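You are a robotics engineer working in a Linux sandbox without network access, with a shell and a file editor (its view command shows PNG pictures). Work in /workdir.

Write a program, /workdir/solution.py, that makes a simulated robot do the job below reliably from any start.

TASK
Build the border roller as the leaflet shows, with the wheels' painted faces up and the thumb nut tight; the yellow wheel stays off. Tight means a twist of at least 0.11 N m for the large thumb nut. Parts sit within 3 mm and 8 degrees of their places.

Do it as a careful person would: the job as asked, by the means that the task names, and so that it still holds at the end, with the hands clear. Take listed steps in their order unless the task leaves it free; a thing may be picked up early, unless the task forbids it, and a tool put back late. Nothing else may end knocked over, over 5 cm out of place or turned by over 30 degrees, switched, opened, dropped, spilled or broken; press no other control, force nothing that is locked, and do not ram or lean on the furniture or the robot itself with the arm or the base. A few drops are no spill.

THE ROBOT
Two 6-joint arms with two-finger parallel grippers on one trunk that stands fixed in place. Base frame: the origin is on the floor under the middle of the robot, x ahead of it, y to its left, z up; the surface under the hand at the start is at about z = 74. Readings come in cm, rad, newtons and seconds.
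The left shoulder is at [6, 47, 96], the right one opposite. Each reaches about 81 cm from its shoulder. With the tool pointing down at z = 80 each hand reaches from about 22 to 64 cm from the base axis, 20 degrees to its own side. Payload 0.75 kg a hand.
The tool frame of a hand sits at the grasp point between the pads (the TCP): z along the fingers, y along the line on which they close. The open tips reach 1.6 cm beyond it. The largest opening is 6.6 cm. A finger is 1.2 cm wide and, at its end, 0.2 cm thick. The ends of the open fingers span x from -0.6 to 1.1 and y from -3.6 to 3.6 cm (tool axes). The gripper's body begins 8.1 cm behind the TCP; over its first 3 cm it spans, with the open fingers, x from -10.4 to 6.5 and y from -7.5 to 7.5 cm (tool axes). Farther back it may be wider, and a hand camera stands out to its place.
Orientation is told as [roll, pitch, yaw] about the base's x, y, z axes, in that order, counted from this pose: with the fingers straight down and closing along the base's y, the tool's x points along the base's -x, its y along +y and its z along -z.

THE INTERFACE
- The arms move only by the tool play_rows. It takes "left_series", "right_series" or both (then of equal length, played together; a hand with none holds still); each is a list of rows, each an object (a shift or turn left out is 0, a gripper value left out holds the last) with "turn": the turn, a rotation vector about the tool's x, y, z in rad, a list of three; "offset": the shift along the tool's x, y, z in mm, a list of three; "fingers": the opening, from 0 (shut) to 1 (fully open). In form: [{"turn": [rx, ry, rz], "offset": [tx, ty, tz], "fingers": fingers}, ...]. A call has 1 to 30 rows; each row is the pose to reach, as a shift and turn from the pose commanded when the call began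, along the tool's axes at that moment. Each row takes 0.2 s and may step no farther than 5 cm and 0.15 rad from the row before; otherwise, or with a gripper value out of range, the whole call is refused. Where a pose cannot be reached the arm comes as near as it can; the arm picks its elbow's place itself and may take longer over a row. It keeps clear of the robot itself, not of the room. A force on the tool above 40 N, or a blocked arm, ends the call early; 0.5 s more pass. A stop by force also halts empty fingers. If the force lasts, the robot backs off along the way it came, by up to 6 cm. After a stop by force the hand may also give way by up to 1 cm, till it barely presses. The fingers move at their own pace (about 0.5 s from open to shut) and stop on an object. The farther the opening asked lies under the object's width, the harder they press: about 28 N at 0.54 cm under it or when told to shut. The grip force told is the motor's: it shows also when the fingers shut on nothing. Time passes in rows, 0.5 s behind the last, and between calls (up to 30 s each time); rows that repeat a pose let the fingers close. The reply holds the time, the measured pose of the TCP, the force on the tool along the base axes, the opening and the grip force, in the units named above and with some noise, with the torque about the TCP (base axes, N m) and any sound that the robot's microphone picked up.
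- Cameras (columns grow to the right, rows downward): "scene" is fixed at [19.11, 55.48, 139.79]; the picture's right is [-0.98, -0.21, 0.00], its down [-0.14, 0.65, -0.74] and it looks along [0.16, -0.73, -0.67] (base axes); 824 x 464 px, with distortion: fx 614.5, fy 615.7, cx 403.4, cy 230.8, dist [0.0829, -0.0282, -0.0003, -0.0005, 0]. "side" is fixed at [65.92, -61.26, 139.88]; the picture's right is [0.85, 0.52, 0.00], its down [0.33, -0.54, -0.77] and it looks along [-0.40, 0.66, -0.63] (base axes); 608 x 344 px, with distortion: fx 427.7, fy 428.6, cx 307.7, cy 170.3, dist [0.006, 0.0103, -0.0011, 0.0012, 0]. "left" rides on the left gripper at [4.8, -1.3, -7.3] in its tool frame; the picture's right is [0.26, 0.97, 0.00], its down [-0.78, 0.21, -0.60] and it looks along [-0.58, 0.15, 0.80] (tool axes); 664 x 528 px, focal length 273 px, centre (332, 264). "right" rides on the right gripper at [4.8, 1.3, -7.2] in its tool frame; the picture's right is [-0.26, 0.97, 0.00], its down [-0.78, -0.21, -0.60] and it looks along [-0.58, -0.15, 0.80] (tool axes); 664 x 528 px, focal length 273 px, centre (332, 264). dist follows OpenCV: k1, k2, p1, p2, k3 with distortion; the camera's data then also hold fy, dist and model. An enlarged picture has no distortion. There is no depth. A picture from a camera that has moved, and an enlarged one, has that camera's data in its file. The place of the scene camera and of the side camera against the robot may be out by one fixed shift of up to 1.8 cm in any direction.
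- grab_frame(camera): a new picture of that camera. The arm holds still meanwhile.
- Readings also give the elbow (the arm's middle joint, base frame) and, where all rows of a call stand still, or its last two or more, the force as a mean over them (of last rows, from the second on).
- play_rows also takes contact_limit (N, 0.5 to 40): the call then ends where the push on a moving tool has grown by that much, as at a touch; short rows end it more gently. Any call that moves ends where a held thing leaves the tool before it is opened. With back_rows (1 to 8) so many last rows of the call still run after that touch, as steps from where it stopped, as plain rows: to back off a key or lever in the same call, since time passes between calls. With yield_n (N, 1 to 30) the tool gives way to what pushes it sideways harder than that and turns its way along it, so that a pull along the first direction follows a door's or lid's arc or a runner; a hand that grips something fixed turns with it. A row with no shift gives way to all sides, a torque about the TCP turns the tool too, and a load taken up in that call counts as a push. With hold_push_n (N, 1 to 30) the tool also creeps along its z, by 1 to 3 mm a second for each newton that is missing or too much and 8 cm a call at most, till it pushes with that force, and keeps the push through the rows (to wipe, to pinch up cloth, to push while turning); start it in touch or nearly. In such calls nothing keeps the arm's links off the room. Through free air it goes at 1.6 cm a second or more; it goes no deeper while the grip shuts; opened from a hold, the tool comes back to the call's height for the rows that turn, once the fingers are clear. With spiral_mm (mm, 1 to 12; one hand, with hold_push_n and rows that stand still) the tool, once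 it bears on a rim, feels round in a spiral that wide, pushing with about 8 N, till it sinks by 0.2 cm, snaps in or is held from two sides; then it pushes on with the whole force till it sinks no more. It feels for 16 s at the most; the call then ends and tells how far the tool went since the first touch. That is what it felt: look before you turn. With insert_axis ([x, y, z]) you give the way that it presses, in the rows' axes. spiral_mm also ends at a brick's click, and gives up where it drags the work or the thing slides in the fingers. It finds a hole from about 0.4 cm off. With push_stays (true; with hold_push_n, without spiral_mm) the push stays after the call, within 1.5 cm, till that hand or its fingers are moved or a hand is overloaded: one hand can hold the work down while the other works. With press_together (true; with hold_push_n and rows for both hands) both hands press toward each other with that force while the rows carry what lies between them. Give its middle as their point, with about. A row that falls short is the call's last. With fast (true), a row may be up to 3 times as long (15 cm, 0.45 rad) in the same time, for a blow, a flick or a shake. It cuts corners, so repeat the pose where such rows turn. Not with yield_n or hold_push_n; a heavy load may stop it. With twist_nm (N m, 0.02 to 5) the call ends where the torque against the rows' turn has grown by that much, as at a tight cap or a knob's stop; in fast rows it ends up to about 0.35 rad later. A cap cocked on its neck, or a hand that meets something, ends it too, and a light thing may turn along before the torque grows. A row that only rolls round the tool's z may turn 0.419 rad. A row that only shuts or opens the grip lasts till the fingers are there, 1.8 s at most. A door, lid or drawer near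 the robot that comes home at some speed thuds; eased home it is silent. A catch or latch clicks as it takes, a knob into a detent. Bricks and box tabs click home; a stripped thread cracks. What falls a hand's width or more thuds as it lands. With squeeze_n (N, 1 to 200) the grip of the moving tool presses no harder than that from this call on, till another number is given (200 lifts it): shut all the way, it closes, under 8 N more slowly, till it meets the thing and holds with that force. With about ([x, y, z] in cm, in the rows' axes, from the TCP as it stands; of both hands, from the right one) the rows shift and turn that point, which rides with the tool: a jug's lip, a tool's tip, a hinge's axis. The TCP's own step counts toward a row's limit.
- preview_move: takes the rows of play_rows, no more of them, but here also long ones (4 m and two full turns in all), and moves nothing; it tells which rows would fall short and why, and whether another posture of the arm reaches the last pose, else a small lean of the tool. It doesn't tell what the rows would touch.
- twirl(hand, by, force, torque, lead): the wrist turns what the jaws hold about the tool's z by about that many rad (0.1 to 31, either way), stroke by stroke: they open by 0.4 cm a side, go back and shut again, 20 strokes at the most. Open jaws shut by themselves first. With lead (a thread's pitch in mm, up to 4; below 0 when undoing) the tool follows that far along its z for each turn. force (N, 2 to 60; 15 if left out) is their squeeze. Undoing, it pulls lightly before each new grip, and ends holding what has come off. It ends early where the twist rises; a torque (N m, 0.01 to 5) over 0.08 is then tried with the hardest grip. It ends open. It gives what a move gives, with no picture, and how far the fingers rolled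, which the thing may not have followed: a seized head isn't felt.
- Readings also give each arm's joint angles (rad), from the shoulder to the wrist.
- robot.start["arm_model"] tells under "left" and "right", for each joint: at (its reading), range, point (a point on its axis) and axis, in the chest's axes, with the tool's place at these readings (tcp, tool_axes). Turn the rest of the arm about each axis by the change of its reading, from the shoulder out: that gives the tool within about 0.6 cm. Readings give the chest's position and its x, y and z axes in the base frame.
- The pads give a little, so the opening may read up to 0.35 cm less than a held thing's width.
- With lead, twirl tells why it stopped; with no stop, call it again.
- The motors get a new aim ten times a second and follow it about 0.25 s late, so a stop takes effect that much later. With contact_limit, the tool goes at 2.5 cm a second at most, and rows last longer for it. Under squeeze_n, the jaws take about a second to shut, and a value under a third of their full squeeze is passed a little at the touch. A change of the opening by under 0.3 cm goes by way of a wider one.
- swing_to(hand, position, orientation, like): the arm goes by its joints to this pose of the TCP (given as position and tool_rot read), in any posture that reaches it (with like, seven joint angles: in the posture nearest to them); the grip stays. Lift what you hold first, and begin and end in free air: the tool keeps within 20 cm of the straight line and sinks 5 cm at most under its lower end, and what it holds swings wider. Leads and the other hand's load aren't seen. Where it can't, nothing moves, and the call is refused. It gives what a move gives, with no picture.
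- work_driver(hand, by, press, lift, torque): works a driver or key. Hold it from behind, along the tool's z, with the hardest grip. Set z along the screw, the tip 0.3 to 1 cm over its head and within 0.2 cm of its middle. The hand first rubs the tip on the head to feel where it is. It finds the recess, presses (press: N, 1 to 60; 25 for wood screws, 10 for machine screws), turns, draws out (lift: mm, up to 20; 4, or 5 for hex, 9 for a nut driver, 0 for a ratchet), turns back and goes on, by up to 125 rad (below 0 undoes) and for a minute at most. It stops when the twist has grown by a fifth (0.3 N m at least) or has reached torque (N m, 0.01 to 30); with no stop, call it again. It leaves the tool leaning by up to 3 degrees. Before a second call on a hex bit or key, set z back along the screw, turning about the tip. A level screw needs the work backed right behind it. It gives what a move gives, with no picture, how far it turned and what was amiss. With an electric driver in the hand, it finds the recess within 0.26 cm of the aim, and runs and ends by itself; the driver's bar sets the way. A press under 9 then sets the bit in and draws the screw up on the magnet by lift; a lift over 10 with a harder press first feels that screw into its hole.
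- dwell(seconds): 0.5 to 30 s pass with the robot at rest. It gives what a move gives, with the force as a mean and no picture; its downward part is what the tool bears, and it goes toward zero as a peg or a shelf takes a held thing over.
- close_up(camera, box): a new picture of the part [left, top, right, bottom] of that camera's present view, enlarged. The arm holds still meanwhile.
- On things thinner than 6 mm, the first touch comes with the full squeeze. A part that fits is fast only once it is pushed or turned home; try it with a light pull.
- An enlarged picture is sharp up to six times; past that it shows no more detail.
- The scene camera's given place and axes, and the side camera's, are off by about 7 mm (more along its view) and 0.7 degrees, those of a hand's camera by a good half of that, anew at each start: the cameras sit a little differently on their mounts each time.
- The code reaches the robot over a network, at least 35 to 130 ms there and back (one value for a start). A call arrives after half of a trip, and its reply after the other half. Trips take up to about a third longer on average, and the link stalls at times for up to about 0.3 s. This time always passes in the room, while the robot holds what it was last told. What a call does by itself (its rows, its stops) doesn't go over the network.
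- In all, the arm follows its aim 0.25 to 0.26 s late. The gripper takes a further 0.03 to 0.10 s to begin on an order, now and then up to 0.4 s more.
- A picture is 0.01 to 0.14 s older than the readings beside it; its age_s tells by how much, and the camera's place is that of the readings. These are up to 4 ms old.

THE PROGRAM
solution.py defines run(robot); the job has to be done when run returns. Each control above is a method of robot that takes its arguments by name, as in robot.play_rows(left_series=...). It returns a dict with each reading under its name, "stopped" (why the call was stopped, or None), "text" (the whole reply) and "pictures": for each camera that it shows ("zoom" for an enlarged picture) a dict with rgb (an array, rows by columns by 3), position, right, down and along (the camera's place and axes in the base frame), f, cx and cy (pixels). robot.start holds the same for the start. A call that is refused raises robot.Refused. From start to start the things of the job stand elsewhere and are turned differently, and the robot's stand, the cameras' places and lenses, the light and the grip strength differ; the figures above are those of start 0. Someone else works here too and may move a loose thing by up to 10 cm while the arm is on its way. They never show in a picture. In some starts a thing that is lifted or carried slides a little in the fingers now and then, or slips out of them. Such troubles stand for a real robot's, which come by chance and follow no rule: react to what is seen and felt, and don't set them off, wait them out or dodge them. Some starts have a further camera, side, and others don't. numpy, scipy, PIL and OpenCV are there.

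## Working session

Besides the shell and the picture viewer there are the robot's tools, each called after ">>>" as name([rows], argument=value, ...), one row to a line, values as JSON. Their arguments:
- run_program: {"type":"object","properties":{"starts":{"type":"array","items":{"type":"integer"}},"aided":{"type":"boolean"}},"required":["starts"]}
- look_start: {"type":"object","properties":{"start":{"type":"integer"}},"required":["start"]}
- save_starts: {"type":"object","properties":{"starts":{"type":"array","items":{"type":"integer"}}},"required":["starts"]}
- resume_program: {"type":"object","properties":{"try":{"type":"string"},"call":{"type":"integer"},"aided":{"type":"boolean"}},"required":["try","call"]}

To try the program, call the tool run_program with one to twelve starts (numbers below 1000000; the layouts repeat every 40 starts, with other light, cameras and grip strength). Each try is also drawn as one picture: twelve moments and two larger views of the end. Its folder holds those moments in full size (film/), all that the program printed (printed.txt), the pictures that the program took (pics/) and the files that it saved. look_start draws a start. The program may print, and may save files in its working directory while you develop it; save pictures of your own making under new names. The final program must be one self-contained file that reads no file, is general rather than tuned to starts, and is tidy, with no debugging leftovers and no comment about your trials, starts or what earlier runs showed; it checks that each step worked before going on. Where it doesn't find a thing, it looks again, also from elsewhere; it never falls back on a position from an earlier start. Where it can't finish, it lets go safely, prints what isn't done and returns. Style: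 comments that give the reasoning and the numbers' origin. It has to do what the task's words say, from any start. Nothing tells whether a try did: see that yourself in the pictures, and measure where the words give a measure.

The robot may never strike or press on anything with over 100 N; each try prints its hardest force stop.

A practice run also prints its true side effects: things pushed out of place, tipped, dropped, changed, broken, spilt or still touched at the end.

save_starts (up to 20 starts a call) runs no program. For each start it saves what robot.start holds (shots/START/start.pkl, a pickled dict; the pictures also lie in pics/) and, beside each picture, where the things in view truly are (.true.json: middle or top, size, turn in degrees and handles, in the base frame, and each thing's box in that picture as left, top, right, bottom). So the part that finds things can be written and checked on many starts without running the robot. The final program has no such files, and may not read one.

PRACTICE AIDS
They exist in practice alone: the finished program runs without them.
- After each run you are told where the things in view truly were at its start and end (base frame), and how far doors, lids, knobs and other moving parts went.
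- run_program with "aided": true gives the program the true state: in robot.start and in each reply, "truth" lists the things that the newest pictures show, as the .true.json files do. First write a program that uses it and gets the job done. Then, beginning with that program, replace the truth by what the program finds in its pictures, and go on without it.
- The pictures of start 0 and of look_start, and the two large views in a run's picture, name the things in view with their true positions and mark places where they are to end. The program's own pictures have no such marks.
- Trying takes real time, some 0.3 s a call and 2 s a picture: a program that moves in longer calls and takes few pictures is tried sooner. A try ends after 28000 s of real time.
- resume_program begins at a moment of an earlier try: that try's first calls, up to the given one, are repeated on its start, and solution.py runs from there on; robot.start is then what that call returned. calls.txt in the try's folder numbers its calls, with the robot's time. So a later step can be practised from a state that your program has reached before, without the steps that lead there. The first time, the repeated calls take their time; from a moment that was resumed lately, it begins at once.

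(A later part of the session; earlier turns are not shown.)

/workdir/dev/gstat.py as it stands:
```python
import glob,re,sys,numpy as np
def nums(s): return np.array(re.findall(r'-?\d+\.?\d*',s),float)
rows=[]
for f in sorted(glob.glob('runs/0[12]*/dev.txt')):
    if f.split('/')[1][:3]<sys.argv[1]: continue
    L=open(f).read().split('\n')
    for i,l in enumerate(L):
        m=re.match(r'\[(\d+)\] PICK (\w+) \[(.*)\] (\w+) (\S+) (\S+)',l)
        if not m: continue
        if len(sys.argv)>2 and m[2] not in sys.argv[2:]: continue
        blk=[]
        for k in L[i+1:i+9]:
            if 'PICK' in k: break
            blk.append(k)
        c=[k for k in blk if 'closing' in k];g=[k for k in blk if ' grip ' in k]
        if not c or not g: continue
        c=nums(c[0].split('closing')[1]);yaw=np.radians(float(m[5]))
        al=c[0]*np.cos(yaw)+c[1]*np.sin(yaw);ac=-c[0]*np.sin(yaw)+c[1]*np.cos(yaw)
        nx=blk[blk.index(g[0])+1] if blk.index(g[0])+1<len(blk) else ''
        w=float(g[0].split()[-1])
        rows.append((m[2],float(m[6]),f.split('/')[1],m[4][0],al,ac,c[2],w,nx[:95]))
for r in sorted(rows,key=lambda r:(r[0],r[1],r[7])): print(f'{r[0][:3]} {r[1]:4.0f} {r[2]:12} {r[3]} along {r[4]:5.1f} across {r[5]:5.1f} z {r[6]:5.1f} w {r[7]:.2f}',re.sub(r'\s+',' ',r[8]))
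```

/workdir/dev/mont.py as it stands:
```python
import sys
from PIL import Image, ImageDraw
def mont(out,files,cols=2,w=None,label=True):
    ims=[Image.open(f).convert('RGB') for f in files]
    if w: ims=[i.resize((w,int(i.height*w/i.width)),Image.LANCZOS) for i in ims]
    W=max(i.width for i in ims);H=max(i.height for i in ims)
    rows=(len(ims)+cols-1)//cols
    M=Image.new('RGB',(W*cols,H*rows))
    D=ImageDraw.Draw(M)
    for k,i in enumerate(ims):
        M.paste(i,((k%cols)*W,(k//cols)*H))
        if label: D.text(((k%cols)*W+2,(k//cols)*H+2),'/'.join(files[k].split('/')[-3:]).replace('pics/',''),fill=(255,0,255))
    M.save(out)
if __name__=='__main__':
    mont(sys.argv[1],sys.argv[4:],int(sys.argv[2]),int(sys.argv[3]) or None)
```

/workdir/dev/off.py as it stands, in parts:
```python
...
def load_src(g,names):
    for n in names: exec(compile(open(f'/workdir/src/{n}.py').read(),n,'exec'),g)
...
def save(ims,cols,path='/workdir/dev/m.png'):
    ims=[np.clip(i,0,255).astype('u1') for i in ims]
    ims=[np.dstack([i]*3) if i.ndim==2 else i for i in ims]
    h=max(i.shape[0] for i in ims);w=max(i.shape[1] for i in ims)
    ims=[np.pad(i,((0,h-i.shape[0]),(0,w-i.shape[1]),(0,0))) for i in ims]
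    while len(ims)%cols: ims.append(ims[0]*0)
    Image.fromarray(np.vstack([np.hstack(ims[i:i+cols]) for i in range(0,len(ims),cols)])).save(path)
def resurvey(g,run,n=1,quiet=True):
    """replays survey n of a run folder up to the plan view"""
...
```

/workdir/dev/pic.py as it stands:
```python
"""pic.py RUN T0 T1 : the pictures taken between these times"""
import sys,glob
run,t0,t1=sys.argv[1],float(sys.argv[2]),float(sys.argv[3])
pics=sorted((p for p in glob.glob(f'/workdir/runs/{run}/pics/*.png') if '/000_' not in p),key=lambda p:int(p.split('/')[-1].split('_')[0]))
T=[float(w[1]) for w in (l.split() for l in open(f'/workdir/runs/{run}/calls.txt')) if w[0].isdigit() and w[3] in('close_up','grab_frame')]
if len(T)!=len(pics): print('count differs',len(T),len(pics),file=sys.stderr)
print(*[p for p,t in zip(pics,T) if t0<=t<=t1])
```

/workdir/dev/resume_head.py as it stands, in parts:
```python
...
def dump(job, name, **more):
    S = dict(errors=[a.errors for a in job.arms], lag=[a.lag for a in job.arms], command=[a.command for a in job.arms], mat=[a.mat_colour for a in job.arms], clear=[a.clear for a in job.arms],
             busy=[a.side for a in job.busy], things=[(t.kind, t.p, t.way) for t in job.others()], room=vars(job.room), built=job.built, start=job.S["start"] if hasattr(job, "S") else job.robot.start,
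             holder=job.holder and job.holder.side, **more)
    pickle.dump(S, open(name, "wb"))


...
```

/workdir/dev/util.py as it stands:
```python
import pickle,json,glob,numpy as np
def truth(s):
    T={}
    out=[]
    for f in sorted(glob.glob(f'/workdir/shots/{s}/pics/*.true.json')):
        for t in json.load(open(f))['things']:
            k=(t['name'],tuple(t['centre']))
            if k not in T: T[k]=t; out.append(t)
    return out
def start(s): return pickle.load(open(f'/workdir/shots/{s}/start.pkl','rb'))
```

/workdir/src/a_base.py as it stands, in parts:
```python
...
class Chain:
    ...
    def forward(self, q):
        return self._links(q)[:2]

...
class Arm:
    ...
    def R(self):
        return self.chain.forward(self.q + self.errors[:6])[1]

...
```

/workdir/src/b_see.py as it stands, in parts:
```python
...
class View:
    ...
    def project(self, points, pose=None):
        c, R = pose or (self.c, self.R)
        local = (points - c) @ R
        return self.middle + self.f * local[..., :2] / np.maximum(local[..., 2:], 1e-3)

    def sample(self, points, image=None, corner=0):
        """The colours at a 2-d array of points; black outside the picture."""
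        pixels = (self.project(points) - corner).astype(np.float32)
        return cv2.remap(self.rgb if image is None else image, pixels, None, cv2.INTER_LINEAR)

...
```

```bash
cd /workdir; python3 dev/gstat.py 021 nut blue green red handle | cut -c1-150
```

```text
blu    0 021_start30  l along  -1.8 across   0.6 z  -1.3 w 4.93 [144] in hand [-0.7 1.39 -1.85] [ 0.04 -0.53 0. ] 0.89 at [-0.13 0.06 -0.01] w 4.93
blu    0 021_start5   l along  -1.5 across  -0.9 z  -2.1 w 4.94 [145] in hand [-1.14 1.11 -0.24] [-0.11 0.51 0. ] 0.9 at [-0.14 0.13 0.06] w 4.94
blu    0 021_start3   l along   0.6 across  -0.2 z   0.7 w 4.96 [142] in hand [-0.56 0.2 1.41] [-0.4 0.26 0. ] 0.88 at [0.01 0.03 0.47] w 4.96
blu    0 021_start21  l along  -0.4 across   0.2 z  -1.9 w 4.97 [167] in hand [ 0.84 0.03 -1.4 ] [-0.04 -0.2 0. ] 0.89 at [ 0.04 -0.03 -0.06] w 4.97
blu    0 021_start38  r along  -1.3 across  -0.2 z   0.3 w 4.99 [222] in hand [-0.88 0.88 -0.01] [0.04 0.1 0. ] 0.86 at [-0.12 0.05 0.31] w 4.99
blu    0 021_start9   l along   0.2 across   0.1 z  -0.5 w 5.07 [150] in hand [0.19 0.81 0.44] [ 0.52 -0.28 0. ] 0.89 at [0.03 0.08 0.26] w 5.07
blu    0 021_start2   l along  -1.1 across  -0.8 z  -1.3 w 5.09 [131] in hand [-0.29 0.25 0.18] [0.25 0.26 0. ] 0.89 at [-0.2 0.09 0.11] w 5.09
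blu   15 021_start1   l along  -0.0 across   0.3 z  -0.1 w 5.00 [231] in hand [-0.3 0.92 -0.96] [ 0.05 0.16 -0.01] 0.88 at [-0.13 0.04 0.35] w 5.0
gre  -28 021_start9   r along   0.0 across   1.1 z  -2.4 w 4.93 [230] STOPPED stopped in row 7 (right hand): the held thing left the tool; the command
gre  -20 021_start9   r along   0.1 across  -5.5 z   4.1 w 5.10 [317] in hand [-0.08 -6.22 2.16] [2.91 3.58 1.2 ] 0.81 at [-0.04 0.04 1.08] w 5.1
gre  -10 021_start2   r along  -1.5 across   0.7 z  -1.4 w 4.94 [203] in hand [-0.2 0.47 0.41] [ 0.22 -0.05 0.04] 0.83 at [0. 0.01 0.28] w 4.94
gre  -10 021_start38  r along  -2.8 across   1.2 z  -1.5 w 5.04 [292] in hand [-0.22 1.45 0.05] [2.78 1.18 0.6 ] 0.81 at [-0.16 0.02 0.19] w 5.04
gre  -10 021_start5   r along   0.5 across   0.6 z  -0.3 w 5.08 [223] in hand [ 0.09 1.34 -0.37] [0.45 0.05 0.08] 0.86 at [0.16 0.06 0.29] w 5.07
gre    0 021_start30  r along   0.1 across   0.5 z  -0.9 w 5.08 [754] in hand [-0.03 0.97 -0.99] [-0.05 -0.16 0. ] 0.86 at [0.11 0.04 0.13] w 5.08
gre   15 021_start3   r along   1.0 across   0.0 z  -1.1 w 4.94 [218] in hand [-0.7 0.37 0.11] [-0.1 -0.33 0.03] 0.88 at [-0.15 0.01 0.3 ] w 4.94
gre   30 021_start21  l along  -0.6 across  -0.9 z  -0.6 w 4.99 [245] in hand [-0.79 -1.56 0.54] [-0.03 -0.15 0.02] 0.85 at [-0.31 0. 0.52] w 4.99
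han    0 021_start38  l along   0.8 across   0.2 z   1.0 w 0.67 [86] set down [0.46 0.67 1. ]
han    0 021_start21  l along  -0.4 across   1.2 z   0.1 w 0.68 [113] set down [-0.49 0.68 0.74]
han    0 021_start5   l along   0.4 across   0.2 z  -0.7 w 0.68 [87] set down [-1.03 0.48 2.88]
han    0 021_start2   r along  -0.1 across  -0.7 z  -1.1 w 0.70 [81] set down [0.26 0.41 0.87]
han    0 021_start3   l along  -0.4 across   0.2 z   0.2 w 0.71 [91] set down [ 1.1 -0.38 3. ]
han   10 021_start1   r along   0.5 across  -0.6 z  -1.1 w 0.65 [90] set down [-1.18 0.17 0.57]
han   15 021_start21  l along   0.6 across   1.1 z   1.4 w 0.67 [87] set down [ 0.14 -0.72 0.63]
han   15 021_start30  l along   0.3 across   0.3 z   0.0 w 0.69 [89] set down [0.76 1.07 0.9 ]
han   20 021_start9   l along  -0.4 across   3.8 z  -0.2 w 0.69 [92] set down [-0.02 -0.29 1.17]
nut  -10 021_start9   l along  -0.8 across   0.3 z  -0.3 w 2.18 [529] STOPPED stopped in row 7 (left hand): the held thing left the tool; the commande
nut    0 021_start9   l along   0.3 across   0.3 z   0.5 w 2.18 [614] in hand [0.11 1.34 0.8 ] [-0.82 -0.31 0.01] 0.81 at [0. 0.07 0.56] w 2.18
nut    0 021_start9   l along  -0.4 across   0.7 z  -0.0 w 2.25 [438] STOPPED stopped in row 7 (left hand): the held thing left the tool; the commande
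nut    0 021_start2   l along   1.7 across  -0.1 z   0.1 w 2.36 [300] in hand [-0.73 0.92 -0.03] [-0.45 0.41 0. ] 0.78 at [0.21 0.08 0.51] w 2.36
nut    0 021_start21  l along   1.2 across   1.0 z   0.4 w 2.37 [352] in hand [ 0.79 1.26 -1.36] [-1.97 -1.17 0.06] 0.77 at [ 0.17 -0.02 0.36] w 2.37
nut   10 021_start38  l along  -0.4 across  -1.1 z  -1.9 w 2.22 [392] in hand [-1.59 0.24 0.57] [-1.07 0.39 0.2 ] 0.86 at [-0.35 0.05 0.43] w 2.22
nut   10 021_start3   l along   0.2 across   0.0 z  -0.6 w 2.35 [325] in hand [-0.56 0.32 0.55] [-0.71 0.32 0.13] 0.88 at [0.03 0.05 0.57] w 2.35
nut   10 021_start5   l along  -0.4 across   1.4 z  -0.5 w 2.38 [455] in hand [ 0.19 3.88 -0.63] [ 0.14 -1.21 -0.02] 0.88 at [-0.15 0.11 0.53] w 2.38
red  -10 021_start5   l along   1.0 across  -2.8 z   2.5 w 5.09 [422] in hand [ 0.05 -2.82 -0.7 ] [-0. 0.94 -0. ] 0.86 at [0.22 0.12 0.61] w 5.09
red   -0 021_start3   l along   1.0 across  -2.1 z   1.5 w 4.91 [293] in hand [ 0.45 -1.13 -0.66] [-0.61 0.21 0.01] 0.88 at [0.11 0.05 0.33] w 4.91
red    0 021_start2   l along   0.9 across  -0.0 z   0.3 w 4.96 [269] in hand [-0.55 1.27 0.33] [ 0.07 0.08 -0. ] 0.89 at [0.05 0.1 0.31] w 4.96
red    0 021_start21  l along   0.3 across  -0.2 z  -0.5 w 5.05 [321] in hand [-0.09 0.06 -0.25] [ 0.06 -0.18 0. ] 0.9 at [ 0.05 -0.01 0.2 ] w 5.05
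red    0 021_start38  l along   0.4 across   0.0 z   0.5 w 5.08 [360] in hand [-0.56 0.6 0.53] [ 0.07 0.07 -0. ] 0.88 at [0. 0.03 0.38] w 5.08
red   10 021_start9   l along  -1.2 across  -0.1 z   0.5 w 5.06 [403] in hand [-1.43 0.29 0.15] [ 0.26 0.15 -0.05] 0.89 at [-0.23 0.1 0.47] w 5.06
```

```bash
cd /workdir; cat dev/resume_head.py; grep -n "" runs/021_start1/calls.txt | awk '$2>98 && $2<112' | cut -c1-260; grep -n "" runs/021_start1/calls.txt | awk '$2>260 && $2<268' | cut -c1-200; head -3 runs/021_start1/calls.txt | cut -c1-300
```

```text
def load(robot, name):
    S = pickle.load(open(name, "rb"))
    class F: start = S["start"]
    job = Job(F); job.robot = robot
    for k, a in enumerate(job.arms):
        a.robot = robot; a.errors, a.lag, a.command, a.mat_colour, a.clear = (S[n][k] for n in ("errors", "lag", "command", "mat", "clear")); a._take(robot.start)
    job.busy = [a for a in job.arms if a.side in S["busy"]]
    job.holder = ([a for a in job.arms if a.side == S.get("holder")] + [None])[0]
    T = [Thing(*t) for t in S["things"]]; job.parts, job.handle = T[:-1], T[-1]
    job.room = Room.__new__(Room); vars(job.room).update(S["room"]); job.built = S["built"]; job.S = S
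    return job


def dump(job, name, **more):
    S = dict(errors=[a.errors for a in job.arms], lag=[a.lag for a in job.arms], command=[a.command for a in job.arms], mat=[a.mat_colour for a in job.arms], clear=[a.clear for a in job.arms],
             busy=[a.side for a in job.busy], things=[(t.kind, t.p, t.way) for t in job.others()], room=vars(job.room), built=job.built, start=job.S["start"] if hasattr(job, "S") else job.robot.start,
             holder=job.holder and job.holder.side, **more)
    pickle.dump(S, open(name, "wb"))


def brief(reply, side):
    return " | ".join(l for l in reply["text"].split("\n") if not l.startswith(("chest", "left" if side == "right" else "right")) and "elbow" not in l)
57:57 100.0 s play_rows
58:58 100.2 s close_up
59:59 102.2 s play_rows
60:60 102.3 s close_up
61:61 102.5 s preview_move
62:62 103.6 s play_rows
63:63 104.6 s play_rows
64:64 105.7 s play_rows
65:65 107.1 s play_rows
66:66 109.1 s play_rows
67:67 110.5 s play_rows
68:68 111.6 s play_rows
168:168 260.9 s play_rows
169:169 261.0 s close_up
170:170 261.2 s preview_move
171:171 262.3 s play_rows
172:172 263.3 s play_rows
173:173 264.3 s play_rows
174:174 265.8 s play_rows
175:175 267.2 s play_rows
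1 1.2 s play_rows
2 2.1 s swing_to
3 3.3 s play_rows
```

```bash
cd /workdir; cat > solution.py <<'E'
import numpy as np
def run(robot):
    r = robot.play_rows(left_series=[{"fingers": 0}] * 8, squeeze_n=7)
    print(r["clock"], r["left_grip_width"], r["left_grasp_force"], r["stopped"])
    r = robot.play_rows(left_series=[{"fingers": 0}] * 3)
    print(r["clock"], r["left_grip_width"], r["left_grasp_force"], r["stopped"])
    robot.grab_frame(camera="left")
    r = robot.play_rows(left_series=[{"offset": [0, 0, -22.2 * k]} for k in (1, 2, 3, 4, 5, 6, 6)])
    print(r["clock"], r["left_grip_width"], r["left_grasp_force"], r["stopped"], r["left_position"])
    robot.grab_frame(camera="left")
    r = robot.dwell(seconds=3); print(r["left_grip_width"])
    robot.grab_frame(camera="left"); robot.grab_frame(camera="scene")
E
```

```text
(no output)
```

>>> resume_program(try="021_start1", call=64)

```text
start 1: the program ran to its end; ended at 115 s after 8 calls; force stops 0; side effects: none; picture: runs/022_start1/film.png
truly, at the start (base frame, cm): roller handle middle [29.1, -2.5, 79.1], turned -168.0 degrees; black spacer middle [36.4, 22.5, 74.4], turned -176.0 degrees; blue wave wheel middle [26.6, 11.6, 74.8], turned -114.0 degrees; black spacer middle [41.6, 22.5, 74.4], turned -121.0 degrees; green tree wheel middle [43.0, -19.4, 74.8], turned 126.0 degrees; black spacer middle [45.1, 0.9, 74.4], turned 92.0 degrees; red hill wheel middle [43.3, 12.2, 74.8], turned -27.0 degrees; large thumb nut middle [19.6, -10.5, 74.7], turned -16.0 degrees; red globe segment middle [30.6, -30.3, 79.9], turned -90.0 degrees; green globe segment middle [38.8, -30.3, 79.9], turned -90.0 degrees; blue globe segment middle [22.4, -30.3, 79.9], turned -90.0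 degrees; purple globe segment middle [47.0, -30.3, 79.9], turned -90.0 degrees; yellow road wheel middle [45.7, -7.0, 74.8], turned -129.0 degrees; drying board middle [34.7, -30.0, 74.9], turned -90.0 degrees; globe pillar middle [38.2, -40.5, 84.0], turned 180.0 degrees; south cap middle [24.7, -43.0, 79.3], turned -90.0 degrees
truly, at the end (base frame, cm): roller handle middle [27.2, -5.9, 79.1], turned -78.0 degrees; black spacer middle [36.4, 22.5, 74.4], turned -176.0 degrees; blue wave wheel middle [26.6, 11.6, 74.8], turned -114.0 degrees; black spacer middle [43.9, 21.4, 74.4], turned -122.0 degrees; green tree wheel middle [43.0, -19.4, 74.8], turned 126.0 degrees; black spacer middle [45.1, 0.9, 74.4], turned 92.0 degrees; red hill wheel middle [43.3, 12.2, 74.8], turned -27.0 degrees; large thumb nut middle [19.6, -10.5, 74.7], turned -16.0 degrees; red globe segment middle [30.6, -30.3, 79.9], turned -90.0 degrees; blue globe segment middle [22.4, -30.3, 79.9], turned -90.0 degrees; model hut middle [38.8, 47.8, 75.3], turned 180.0 degrees; green globe segment middle [38.8, -30.3, 79.9], turned -90.0 degrees; yellow road wheel middle [45.7, -7.0, 74.8], turned -129.0 degrees; globe pillar middle [38.2, -40.5, 84.0], turned 180.0 degrees; lighthouse tower middle [40.8, 53.4, 76.2], turned -175.0 degrees; drying board middle [34.7, -30.0, 74.9], turned -90.0 degrees
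107.1 0.29 0.0 stopped in row 1 (left hand): the held thing left the tool; the commanded pose is now the measured one
108.3 0.0 24.3 None
110.5 0.0 24.1 None [41.11, 22.42, 87.56]
0.0
```

>>> resume_program(try="021_start1", call=173)

```text
start 1: the program ran to its end; ended at 273 s after 8 calls; force stops 0; side effects: roller spacer2 is still touched; picture: runs/023_start1/film.png
truly, at the start (base frame, cm): roller handle middle [29.1, -2.5, 79.1], turned -168.0 degrees; black spacer middle [36.4, 22.5, 74.4], turned -176.0 degrees; blue wave wheel middle [26.6, 11.6, 74.8], turned -114.0 degrees; black spacer middle [41.6, 22.5, 74.4], turned -121.0 degrees; green tree wheel middle [43.0, -19.4, 74.8], turned 126.0 degrees; black spacer middle [45.1, 0.9, 74.4], turned 92.0 degrees; red hill wheel middle [43.3, 12.2, 74.8], turned -27.0 degrees; large thumb nut middle [19.6, -10.5, 74.7], turned -16.0 degrees; red globe segment middle [30.6, -30.3, 79.9], turned -90.0 degrees; green globe segment middle [38.8, -30.3, 79.9], turned -90.0 degrees; blue globe segment middle [22.4, -30.3, 79.9], turned -90.0 degrees; purple globe segment middle [47.0, -30.3, 79.9], turned -90.0 degrees; yellow road wheel middle [45.7, -7.0, 74.8], turned -129.0 degrees; drying board middle [34.7, -30.0, 74.9], turned -90.0 degrees; globe pillar middle [38.2, -40.5, 84.0], turned 180.0 degrees; south cap middle [24.7, -43.0, 79.3], turned -90.0 degrees
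truly, at the end (base frame, cm): roller handle middle [27.3, -6.3, 79.1], turned -79.0 degrees; blue wave wheel middle [25.8, 1.6, 77.4], turned -138.0 degrees; black spacer middle [50.1, 17.7, 74.4], turned -77.0 degrees; green tree wheel middle [43.0, -19.4, 74.8], turned 126.0 degrees; black spacer middle [42.5, 2.9, 85.5], turned 103.0 degrees; red hill wheel middle [43.3, 12.2, 74.8], turned -27.0 degrees; large thumb nut middle [19.6, -10.5, 74.7], turned -16.0 degrees; yellow road wheel middle [45.7, -7.0, 74.8], turned -129.0 degrees; leaflet middle [67.7, -1.3, 87.3], turned -82.0 degrees; red globe segment middle [30.6, -30.3, 79.9], turned -90.0 degrees; blue globe segment middle [22.4, -30.3, 79.9], turned -90.0 degrees; green globe segment middle [38.8, -30.3, 79.9], turned -90.0 degrees; globe pillar middle [38.2, -40.5, 84.0], turned 180.0 degrees; south cap middle [24.7, -43.0, 79.3], turned -90.0 degrees; drying board middle [34.7, -30.0, 74.9], turned -90.0 degrees; purple globe segment middle [47.0, -30.3, 79.9], turned -90.0 degrees
266.0 1.8 6.8 None
267.2 1.8 6.5 None
269.4 1.81 6.3 None [42.2, 3.22, 86.9]
1.81
```

```bash
cd /workdir/dev; cat > t19.py <<'E'
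from off import *
import cv2
load_src(globals(),['a_base','b_see','c_find'])
ims=[]
for run in ['021_start1','021_start30']:
    arms,views=resurvey(globals(),run)
    for a in arms.values():
        vs=[v for v in views if v.arm is a]
        im=np.median([v.raw for v in vs],0)
        im=cv2.resize(im[230:470,150:510],None,fx=2.5,fy=2.5,interpolation=cv2.INTER_CUBIC)
        v=vs[0];p,R=a.chain.forward(v.q+a.errors[:6])
        for x in(-.6,0,.6):
            for y in(-3.3,3.3):
                u=(v.project(p+R@np.array([x,y,1.6]))-[150,230]+.5)*2.5-.5
                cv2.circle(im,tuple(int(round(k)) for k in u),2,(255,0,0),-1)
        ims.append(im);print(run,a.side,a.errors[6:9]*10)
save(ims,2)
E
python3 t19.py
```

```text
021_start1 left [ 5.9   1.4  -5.33]
021_start1 right [ 1.55  0.93 -1.68]
021_start30 left [ 2.04 -1.04 -3.58]
021_start30 right [ 2.    0.41 -3.84]
```

View /workdir/dev/m.png

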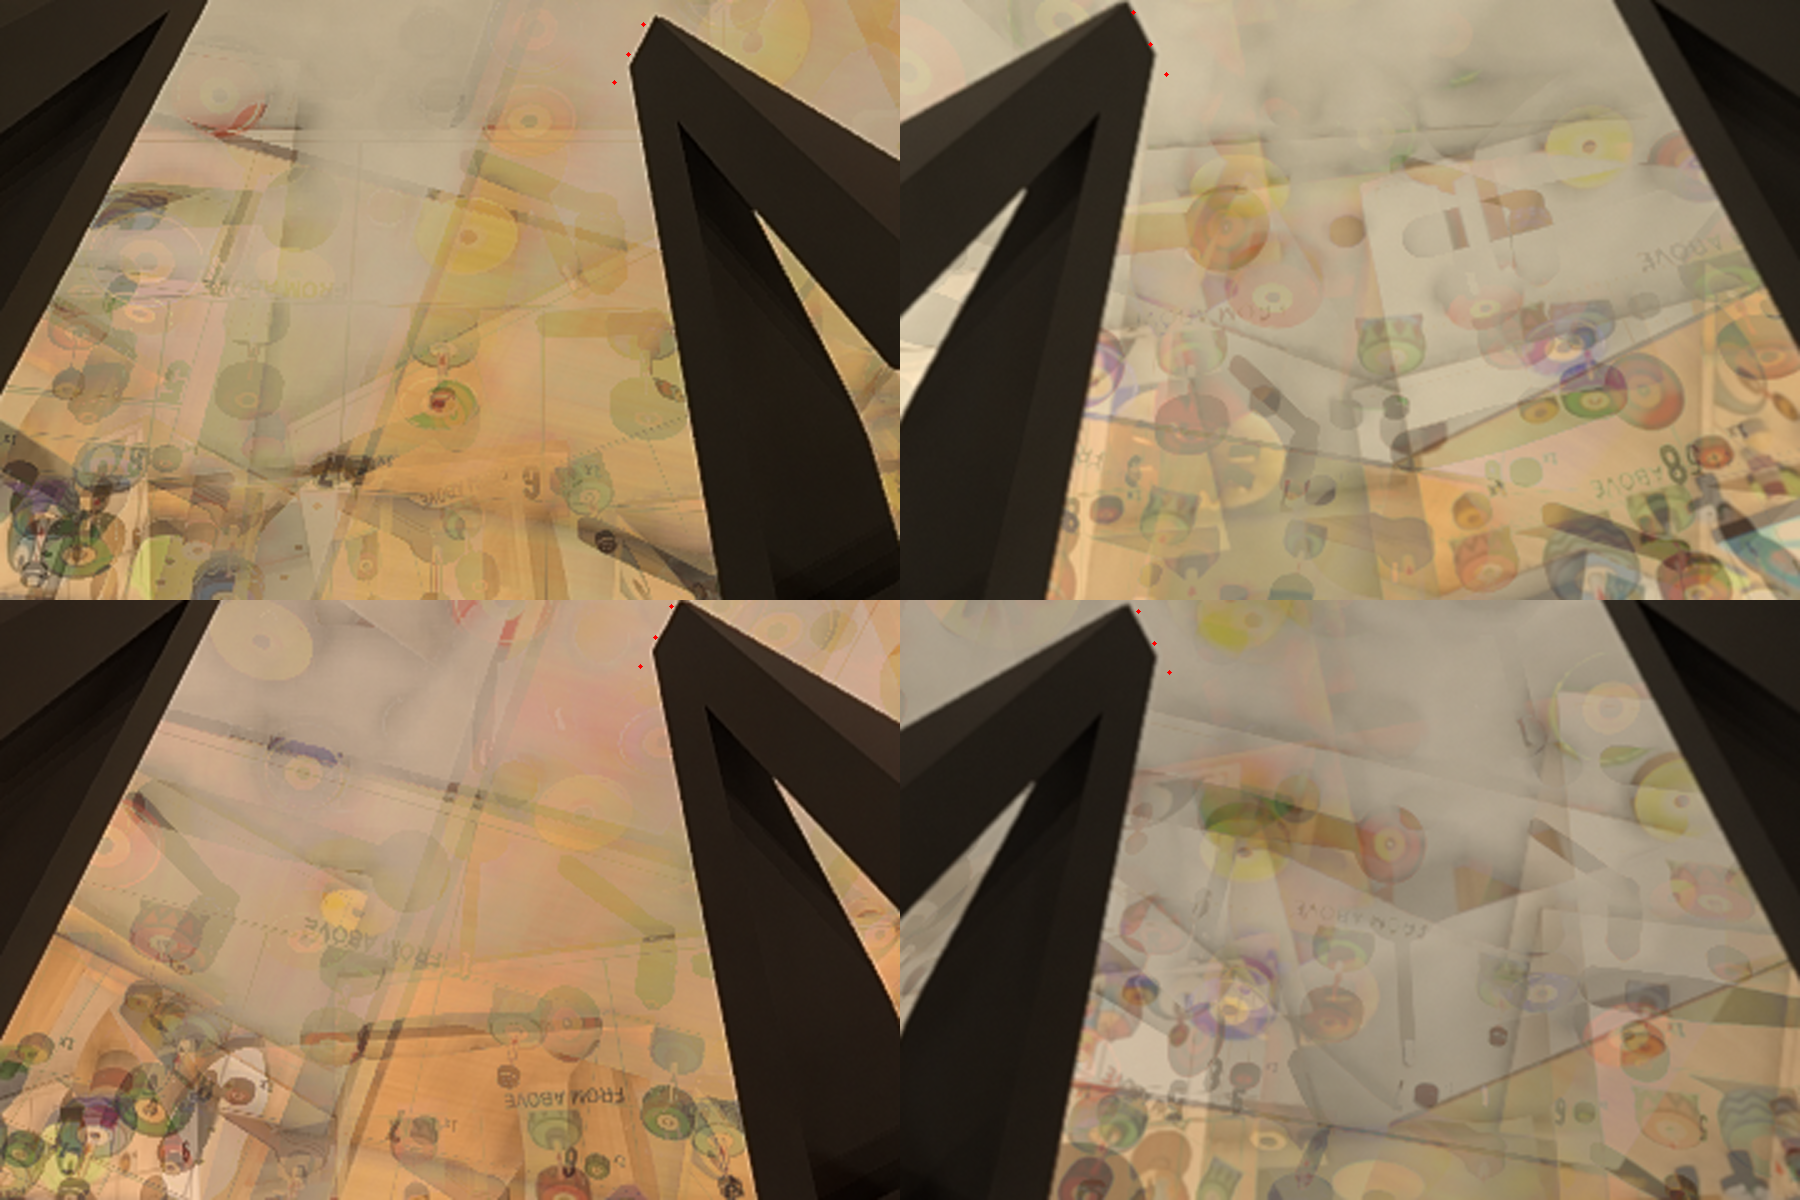

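```bash
cd /workdir/dev; cat > t19.py <<'E'
from off import *
import cv2,os
load_src(globals(),['a_base','b_see','c_find'])
out=[];ims=[]
for run in sorted(glob.glob('/workdir/runs/02[01]_*')):
    run=run.split('/')[-1]
    try: arms,views=resurvey(globals(),run)
    except Exception as e: print(run,e);continue
    for a in arms.values():
        vs=[v for v in views if v.arm is a]
        im=np.median([v.raw/a.mat_colour for v in vs],0).mean(2)
        v=vs[0];p,R=a.chain.forward(v.q+a.errors[:6]);row=[]
        for s in(-1,1):
            # resample the picture on the plane of the finger's inner face
            xs=np.arange(-1.5,1.5,.01);zs=np.arange(2.6,-0.4,-.01)
            P=np.stack(np.broadcast_arrays(xs[None],s*3.3,zs[:,None]),-1)
            patch=v.sample(p+P@R.T,im.astype('f4'))
            row.append(patch)
        out.append((run,a.side,a.errors,row))
pickle.dump(out,open('tips.pkl','wb'))
for run,side,e,row in out[:16]:
    for patch in row:
        im=np.dstack([patch*230]*3).copy()
        for x in(-.6,0,.6): cv2.circle(im,(int((x+1.5)*100),100),3,(255,0,0),-1)
        cv2.putText(im,run[4:]+side[0],(3,14),0,.5,(255,0,255))
        ims.append(im)
save(ims,8)
E
python3 t19.py
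```

```text
(no output)
```

View /workdir/dev/m.png

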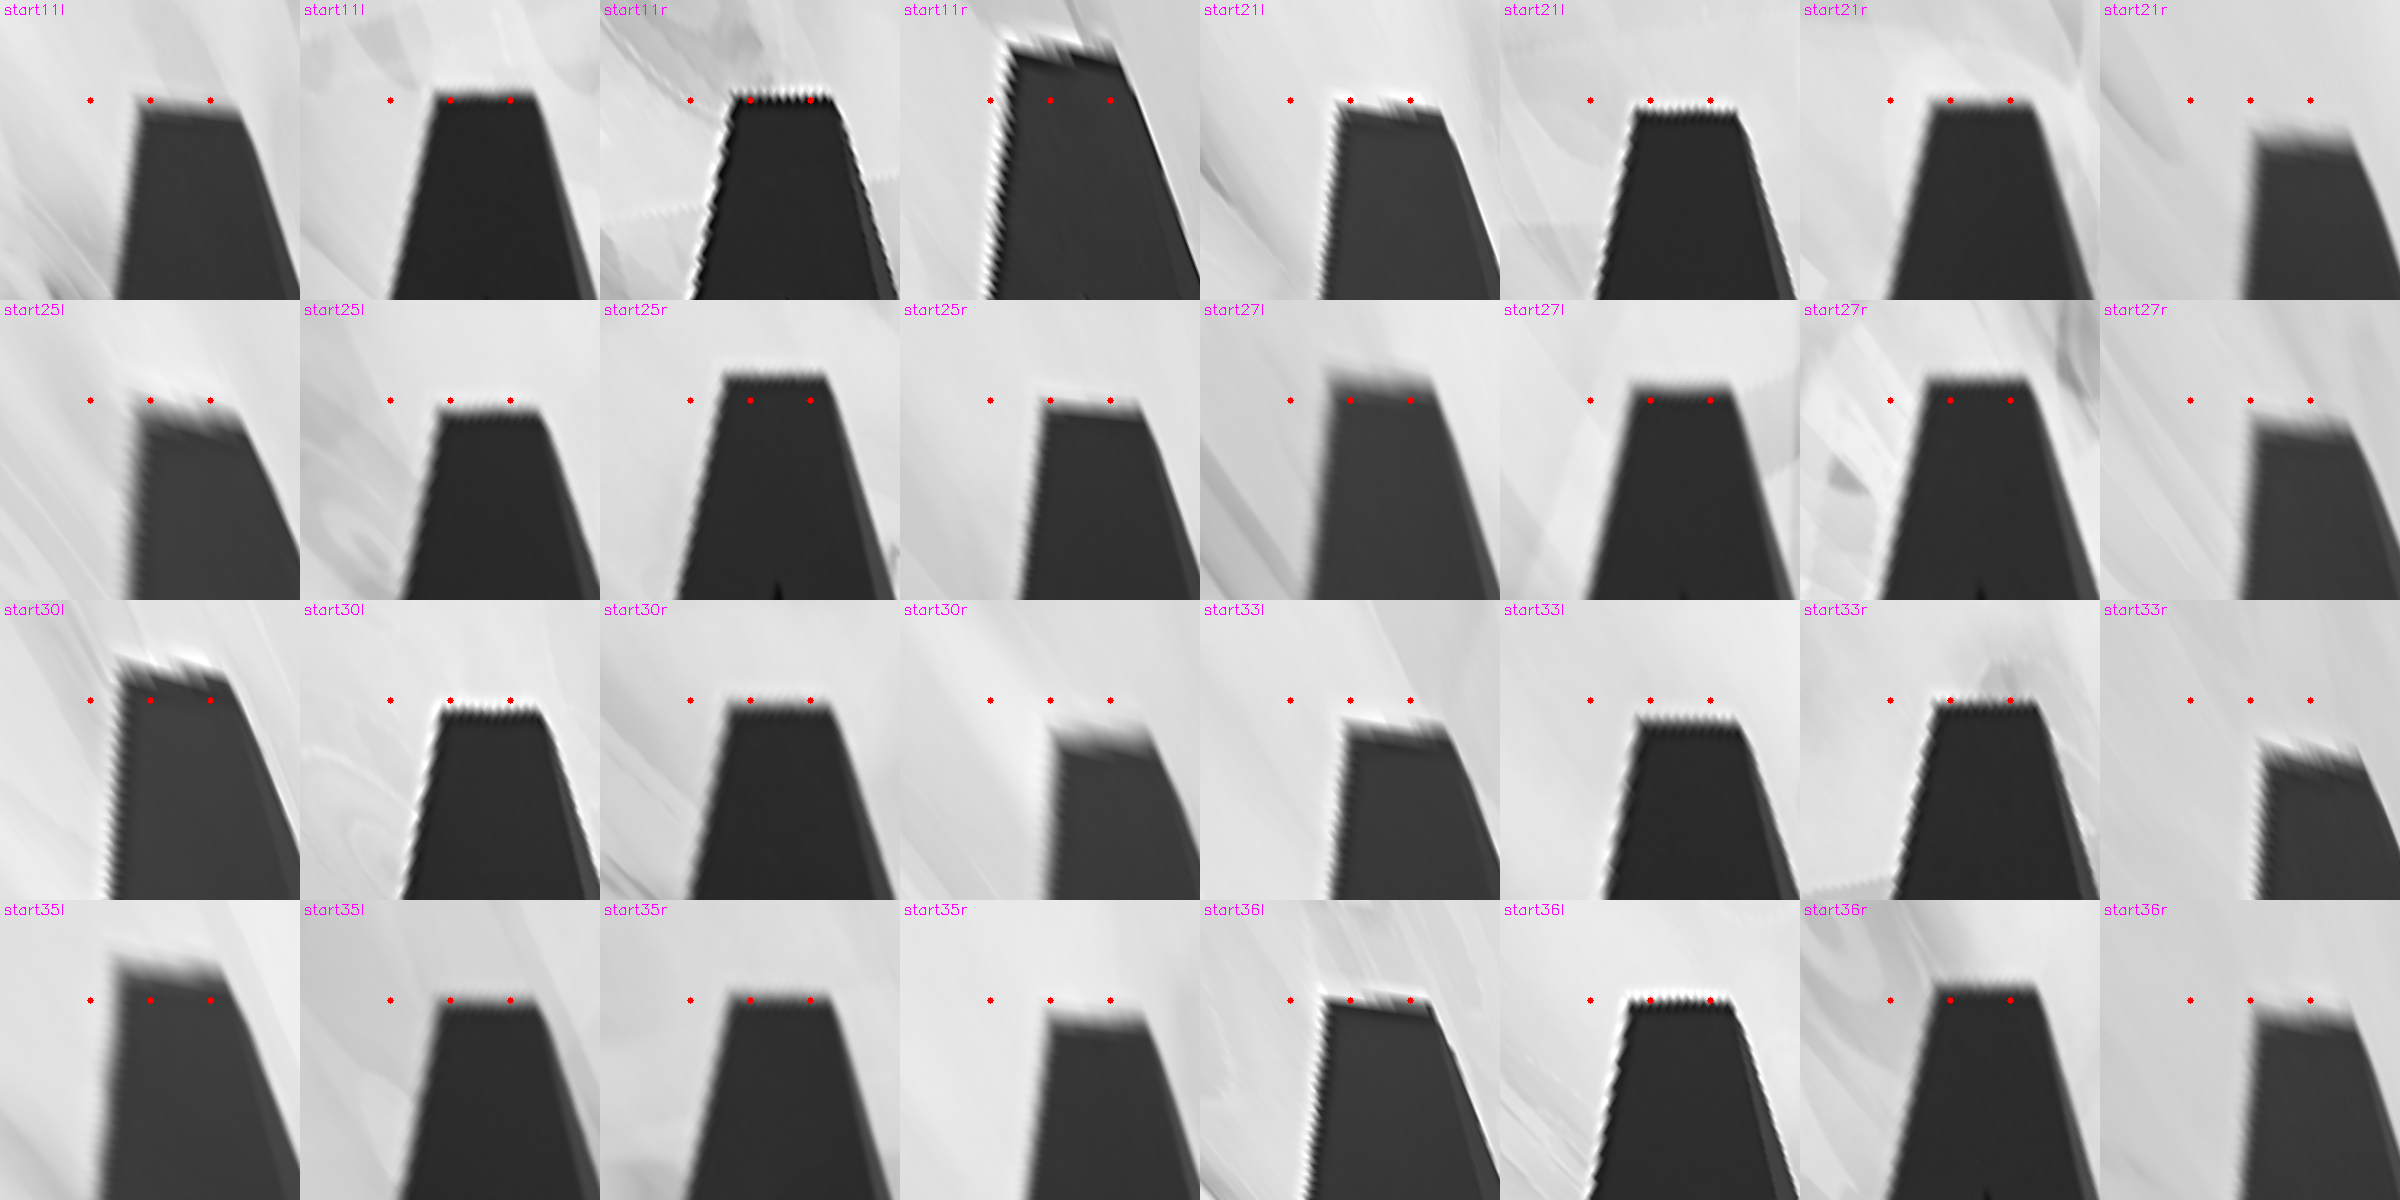

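```bash
cd /workdir; python3 dev/pic.py 021_start2 316 324; grep " way " runs/02[01]*/dev.txt | cut -c1-140; python3 dev/mont.py dev/m.png 2 664 $(python3 dev/pic.py 021_start2 318 324) $(python3 dev/pic.py 021_start2 379 400 | tr ' ' '\n' | grep -v zoom | head -1)
```

```text
/workdir/runs/021_start2/pics/300_zoom.png /workdir/runs/021_start2/pics/303_left.png
runs/020_start11/dev.txt:[364]   way ...................................#######################....................... 3.0000000000000004
runs/020_start11/dev.txt:[514]   way ..............................########################........................... 0.75
runs/020_start25/dev.txt:[377]   way ..............................#######################............................ 0.5000000000000001
runs/020_start25/dev.txt:[569]   way .............................#######################............................. -1.0371373961294077e-
runs/020_start25/dev.txt:[695]   way ............................########################............................. -0.24999999999999994
runs/020_start27/dev.txt:[461]   way ..............................#######################............................ 0.5000000000000001
runs/020_start33/dev.txt:[502]   way .............................#######################............................. -1.0371373961294077e-
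runs/020_start35/dev.txt:[371]   way ...........................#######################............................... -1.0
runs/020_start35/dev.txt:[583]   way .............................#######################............................. -1.0371373961294077e-
runs/020_start36/dev.txt:[486]   way .......................#######################................................... -3.0000000000000004
runs/020_start36/dev.txt:[719]   way ............................#######################.............................. -0.4999999999999999
runs/020_start37/dev.txt:[365]   way .....................................########################.................... 4.25
runs/020_start37/dev.txt:[588]   way ............................######################............................... -0.7499999999999999
runs/021_start2/dev.txt:[322]   way ................................###.............................................. -3.5000000000000004
runs/021_start2/dev.txt:[392]   way ...........................#######################............................... -1.0
runs/021_start21/dev.txt:[371]   way .......................................#######################................... 5.0
runs/021_start3/dev.txt:[347]   way ........................########################................................. -2.25
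runs/021_start38/dev.txt:[417]   way ........................#######################.................................. -2.5000000000000004
runs/021_start5/dev.txt:[477]   way .......................................###################....................... 4.0
runs/021_start9/dev.txt:[641]   way ............................#######################.............................. -0.4999999999999999
```

View /workdir/dev/m.png

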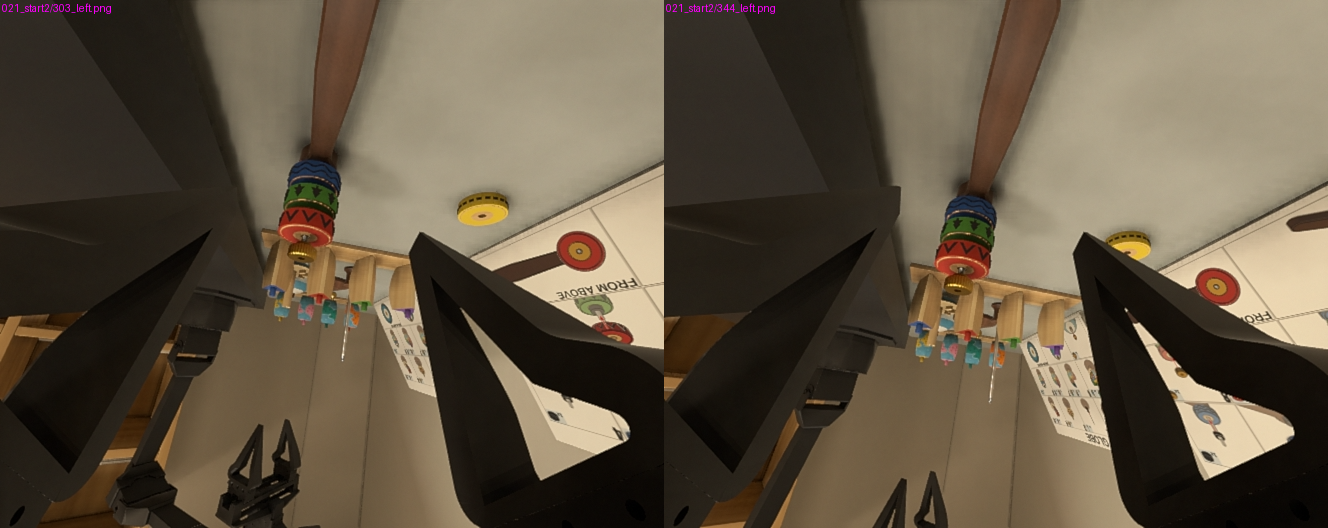

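```bash
cd /workdir; grep -h "sunk" runs/02[01]*/dev.txt | awk '{print $NF}' | sort -n | tr '\n' ' '; echo; grep -h aimed runs/02[01]*/dev.txt | sed 's/.*\[//;s/\]//' | awk '{printf "%.1f\n", sqrt($1*$1+$2*$2)}' | sort -n | tail -30 | tr '\n' ' '; echo;  grep -h "TWIST" runs/02[01]*/dev.txt | cut -c1-220; grep -h "SETBACK" runs/02[01]*/dev.txt | cut -d' ' -f3-12 | sort | uniq -c
```

```text
2.1 3.8 4.0 5.1 5.3 5.3 5.4 5.6 5.8 5.9 6.1 6.1 6.8 7.0 7.1 7.1 7.2 7.4 7.5 7.6 7.6 7.7 7.8 7.8 7.8 8.1 8.3 8.3 8.3 8.3 8.3 8.4 8.4 8.5 8.6 8.6 8.7 8.7 8.7 8.7 8.8 8.8 8.8 8.8 9.0 9.0 9.0 9.1 9.1 9.1 9.1 9.3 9.3 9.3 9.3 9.4 9.4 9.5 9.5 9.6 9.7 9.7 9.7 9.8 9.8 9.8 9.9 9.9 10.0 10.0 10.0 10.1 10.1 10.1 10.1 10.1 10.1 10.2 10.2 10.2 10.2 10.3 10.3 10.3 10.4 10.4 10.4 10.4 10.5 10.5 10.5 10.5 10.6 10.7 10.7 10.7 10.7 10.7 10.8 10.8 10.9 11.0 11.0 11.2 11.5 11.6 11.8 11.8 11.9 12.0 12.3 12.9 13.0 13.9 
1.3 1.3 1.3 1.3 1.3 1.4 1.4 1.4 1.4 1.4 1.4 1.5 1.5 1.5 1.5 1.6 1.6 1.6 1.6 1.6 1.6 1.6 1.7 1.8 1.9 2.0 2.4 2.5 2.6 2.7 
[618]   TWIST 0.31 [0.0, 0.0, 0.31, 0.36]
[739]   TWIST 0.24 [0.0, 0.0, 0.26, 0.24, 0.28, 0.24, 0.25, 0.24]
[636]   TWIST 0.25 [0.0, 0.0, 0.24, 0.22, 0.24, 0.26, 0.25, 0.22, 0.22, 0.18, 0.15, 0.01, 0.14, 0.13, 0.1, 0.07, 0.0, -0.06, 0.11, 0.06, 0.13, 0.17, 0.26, 0.25]
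[650]   TWIST 0.29 [0.0, 0.0, 0.22, 0.29, 0.28, 0.29, 0.36]
[636]   TWIST 0.37 [0.0, 0.0, 0.16, 0.14, -0.03, 0.06, 0.04, 0.07, 0.18, 0.26, 0.37, 0.42]
[624]   TWIST 0.2 [0.0, 0.0, 0.2, 0.28, 0.2, 0.45]
[756]   TWIST 0.29 [0.0, 0.0, 0.29, 0.58]
[635]   TWIST 0.29 [0.0, 0.0, 0.05, 0.05, 0.08, 0.07, 0.17, 0.19, 0.29, 0.34]
[562]   TWIST 0.31 [0.0, 0.0, 0.19, 0.19, 0.2, 0.06, 0.13, 0.05, 0.05, 0.09, -0.04, -0.01, 0.04, 0.13, 0.18, 0.24, 0.24, 0.23, 0.17, 0.31, 0.33]
[534]   TWIST 0.34 [0.0, 0.0, 0.16, 0.21, 0.28, 0.34, 0.4]
[521]   TWIST 0.31 [0.0, 0.0, -0.03, 0.0, 0.16, 0.22, 0.25, 0.22, 0.31, 0.41]
[585]   TWIST 0.34 [0.0, 0.0, 0.08, 0.15, 0.15, 0.13, 0.05, 0.06, 0.1, 0.11, 0.14, 0.2, 0.27, 0.34, 0.36]
[646]   TWIST 0.34 [0.0, 0.0, 0.17, 0.19, 0.19, 0.12, 0.09, 0.08, 0.06, 0.08, 0.05, -0.05, 0.0, 0.0, 0.11, 0.24, 0.23, 0.24, 0.34, 0.36]
[807]   TWIST 0.38 [0.0, 0.0, 0.38, 0.52]
      7 the fingers did not close on the part
     20 the handle is not where it was
      1 the handle's far end is not where it was
      3 the left arm was stopped: stopped in row 7 (left
      1 the left arm was stopped: stopped in row 9 (left
      5 the nut is not on the axle
      4 the part does not sit well in the fingers
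      3 the right arm was stopped: stopped in row 7 (right
      9 the spacer part is not to be seen
      3 the spacer part is not where it was
```

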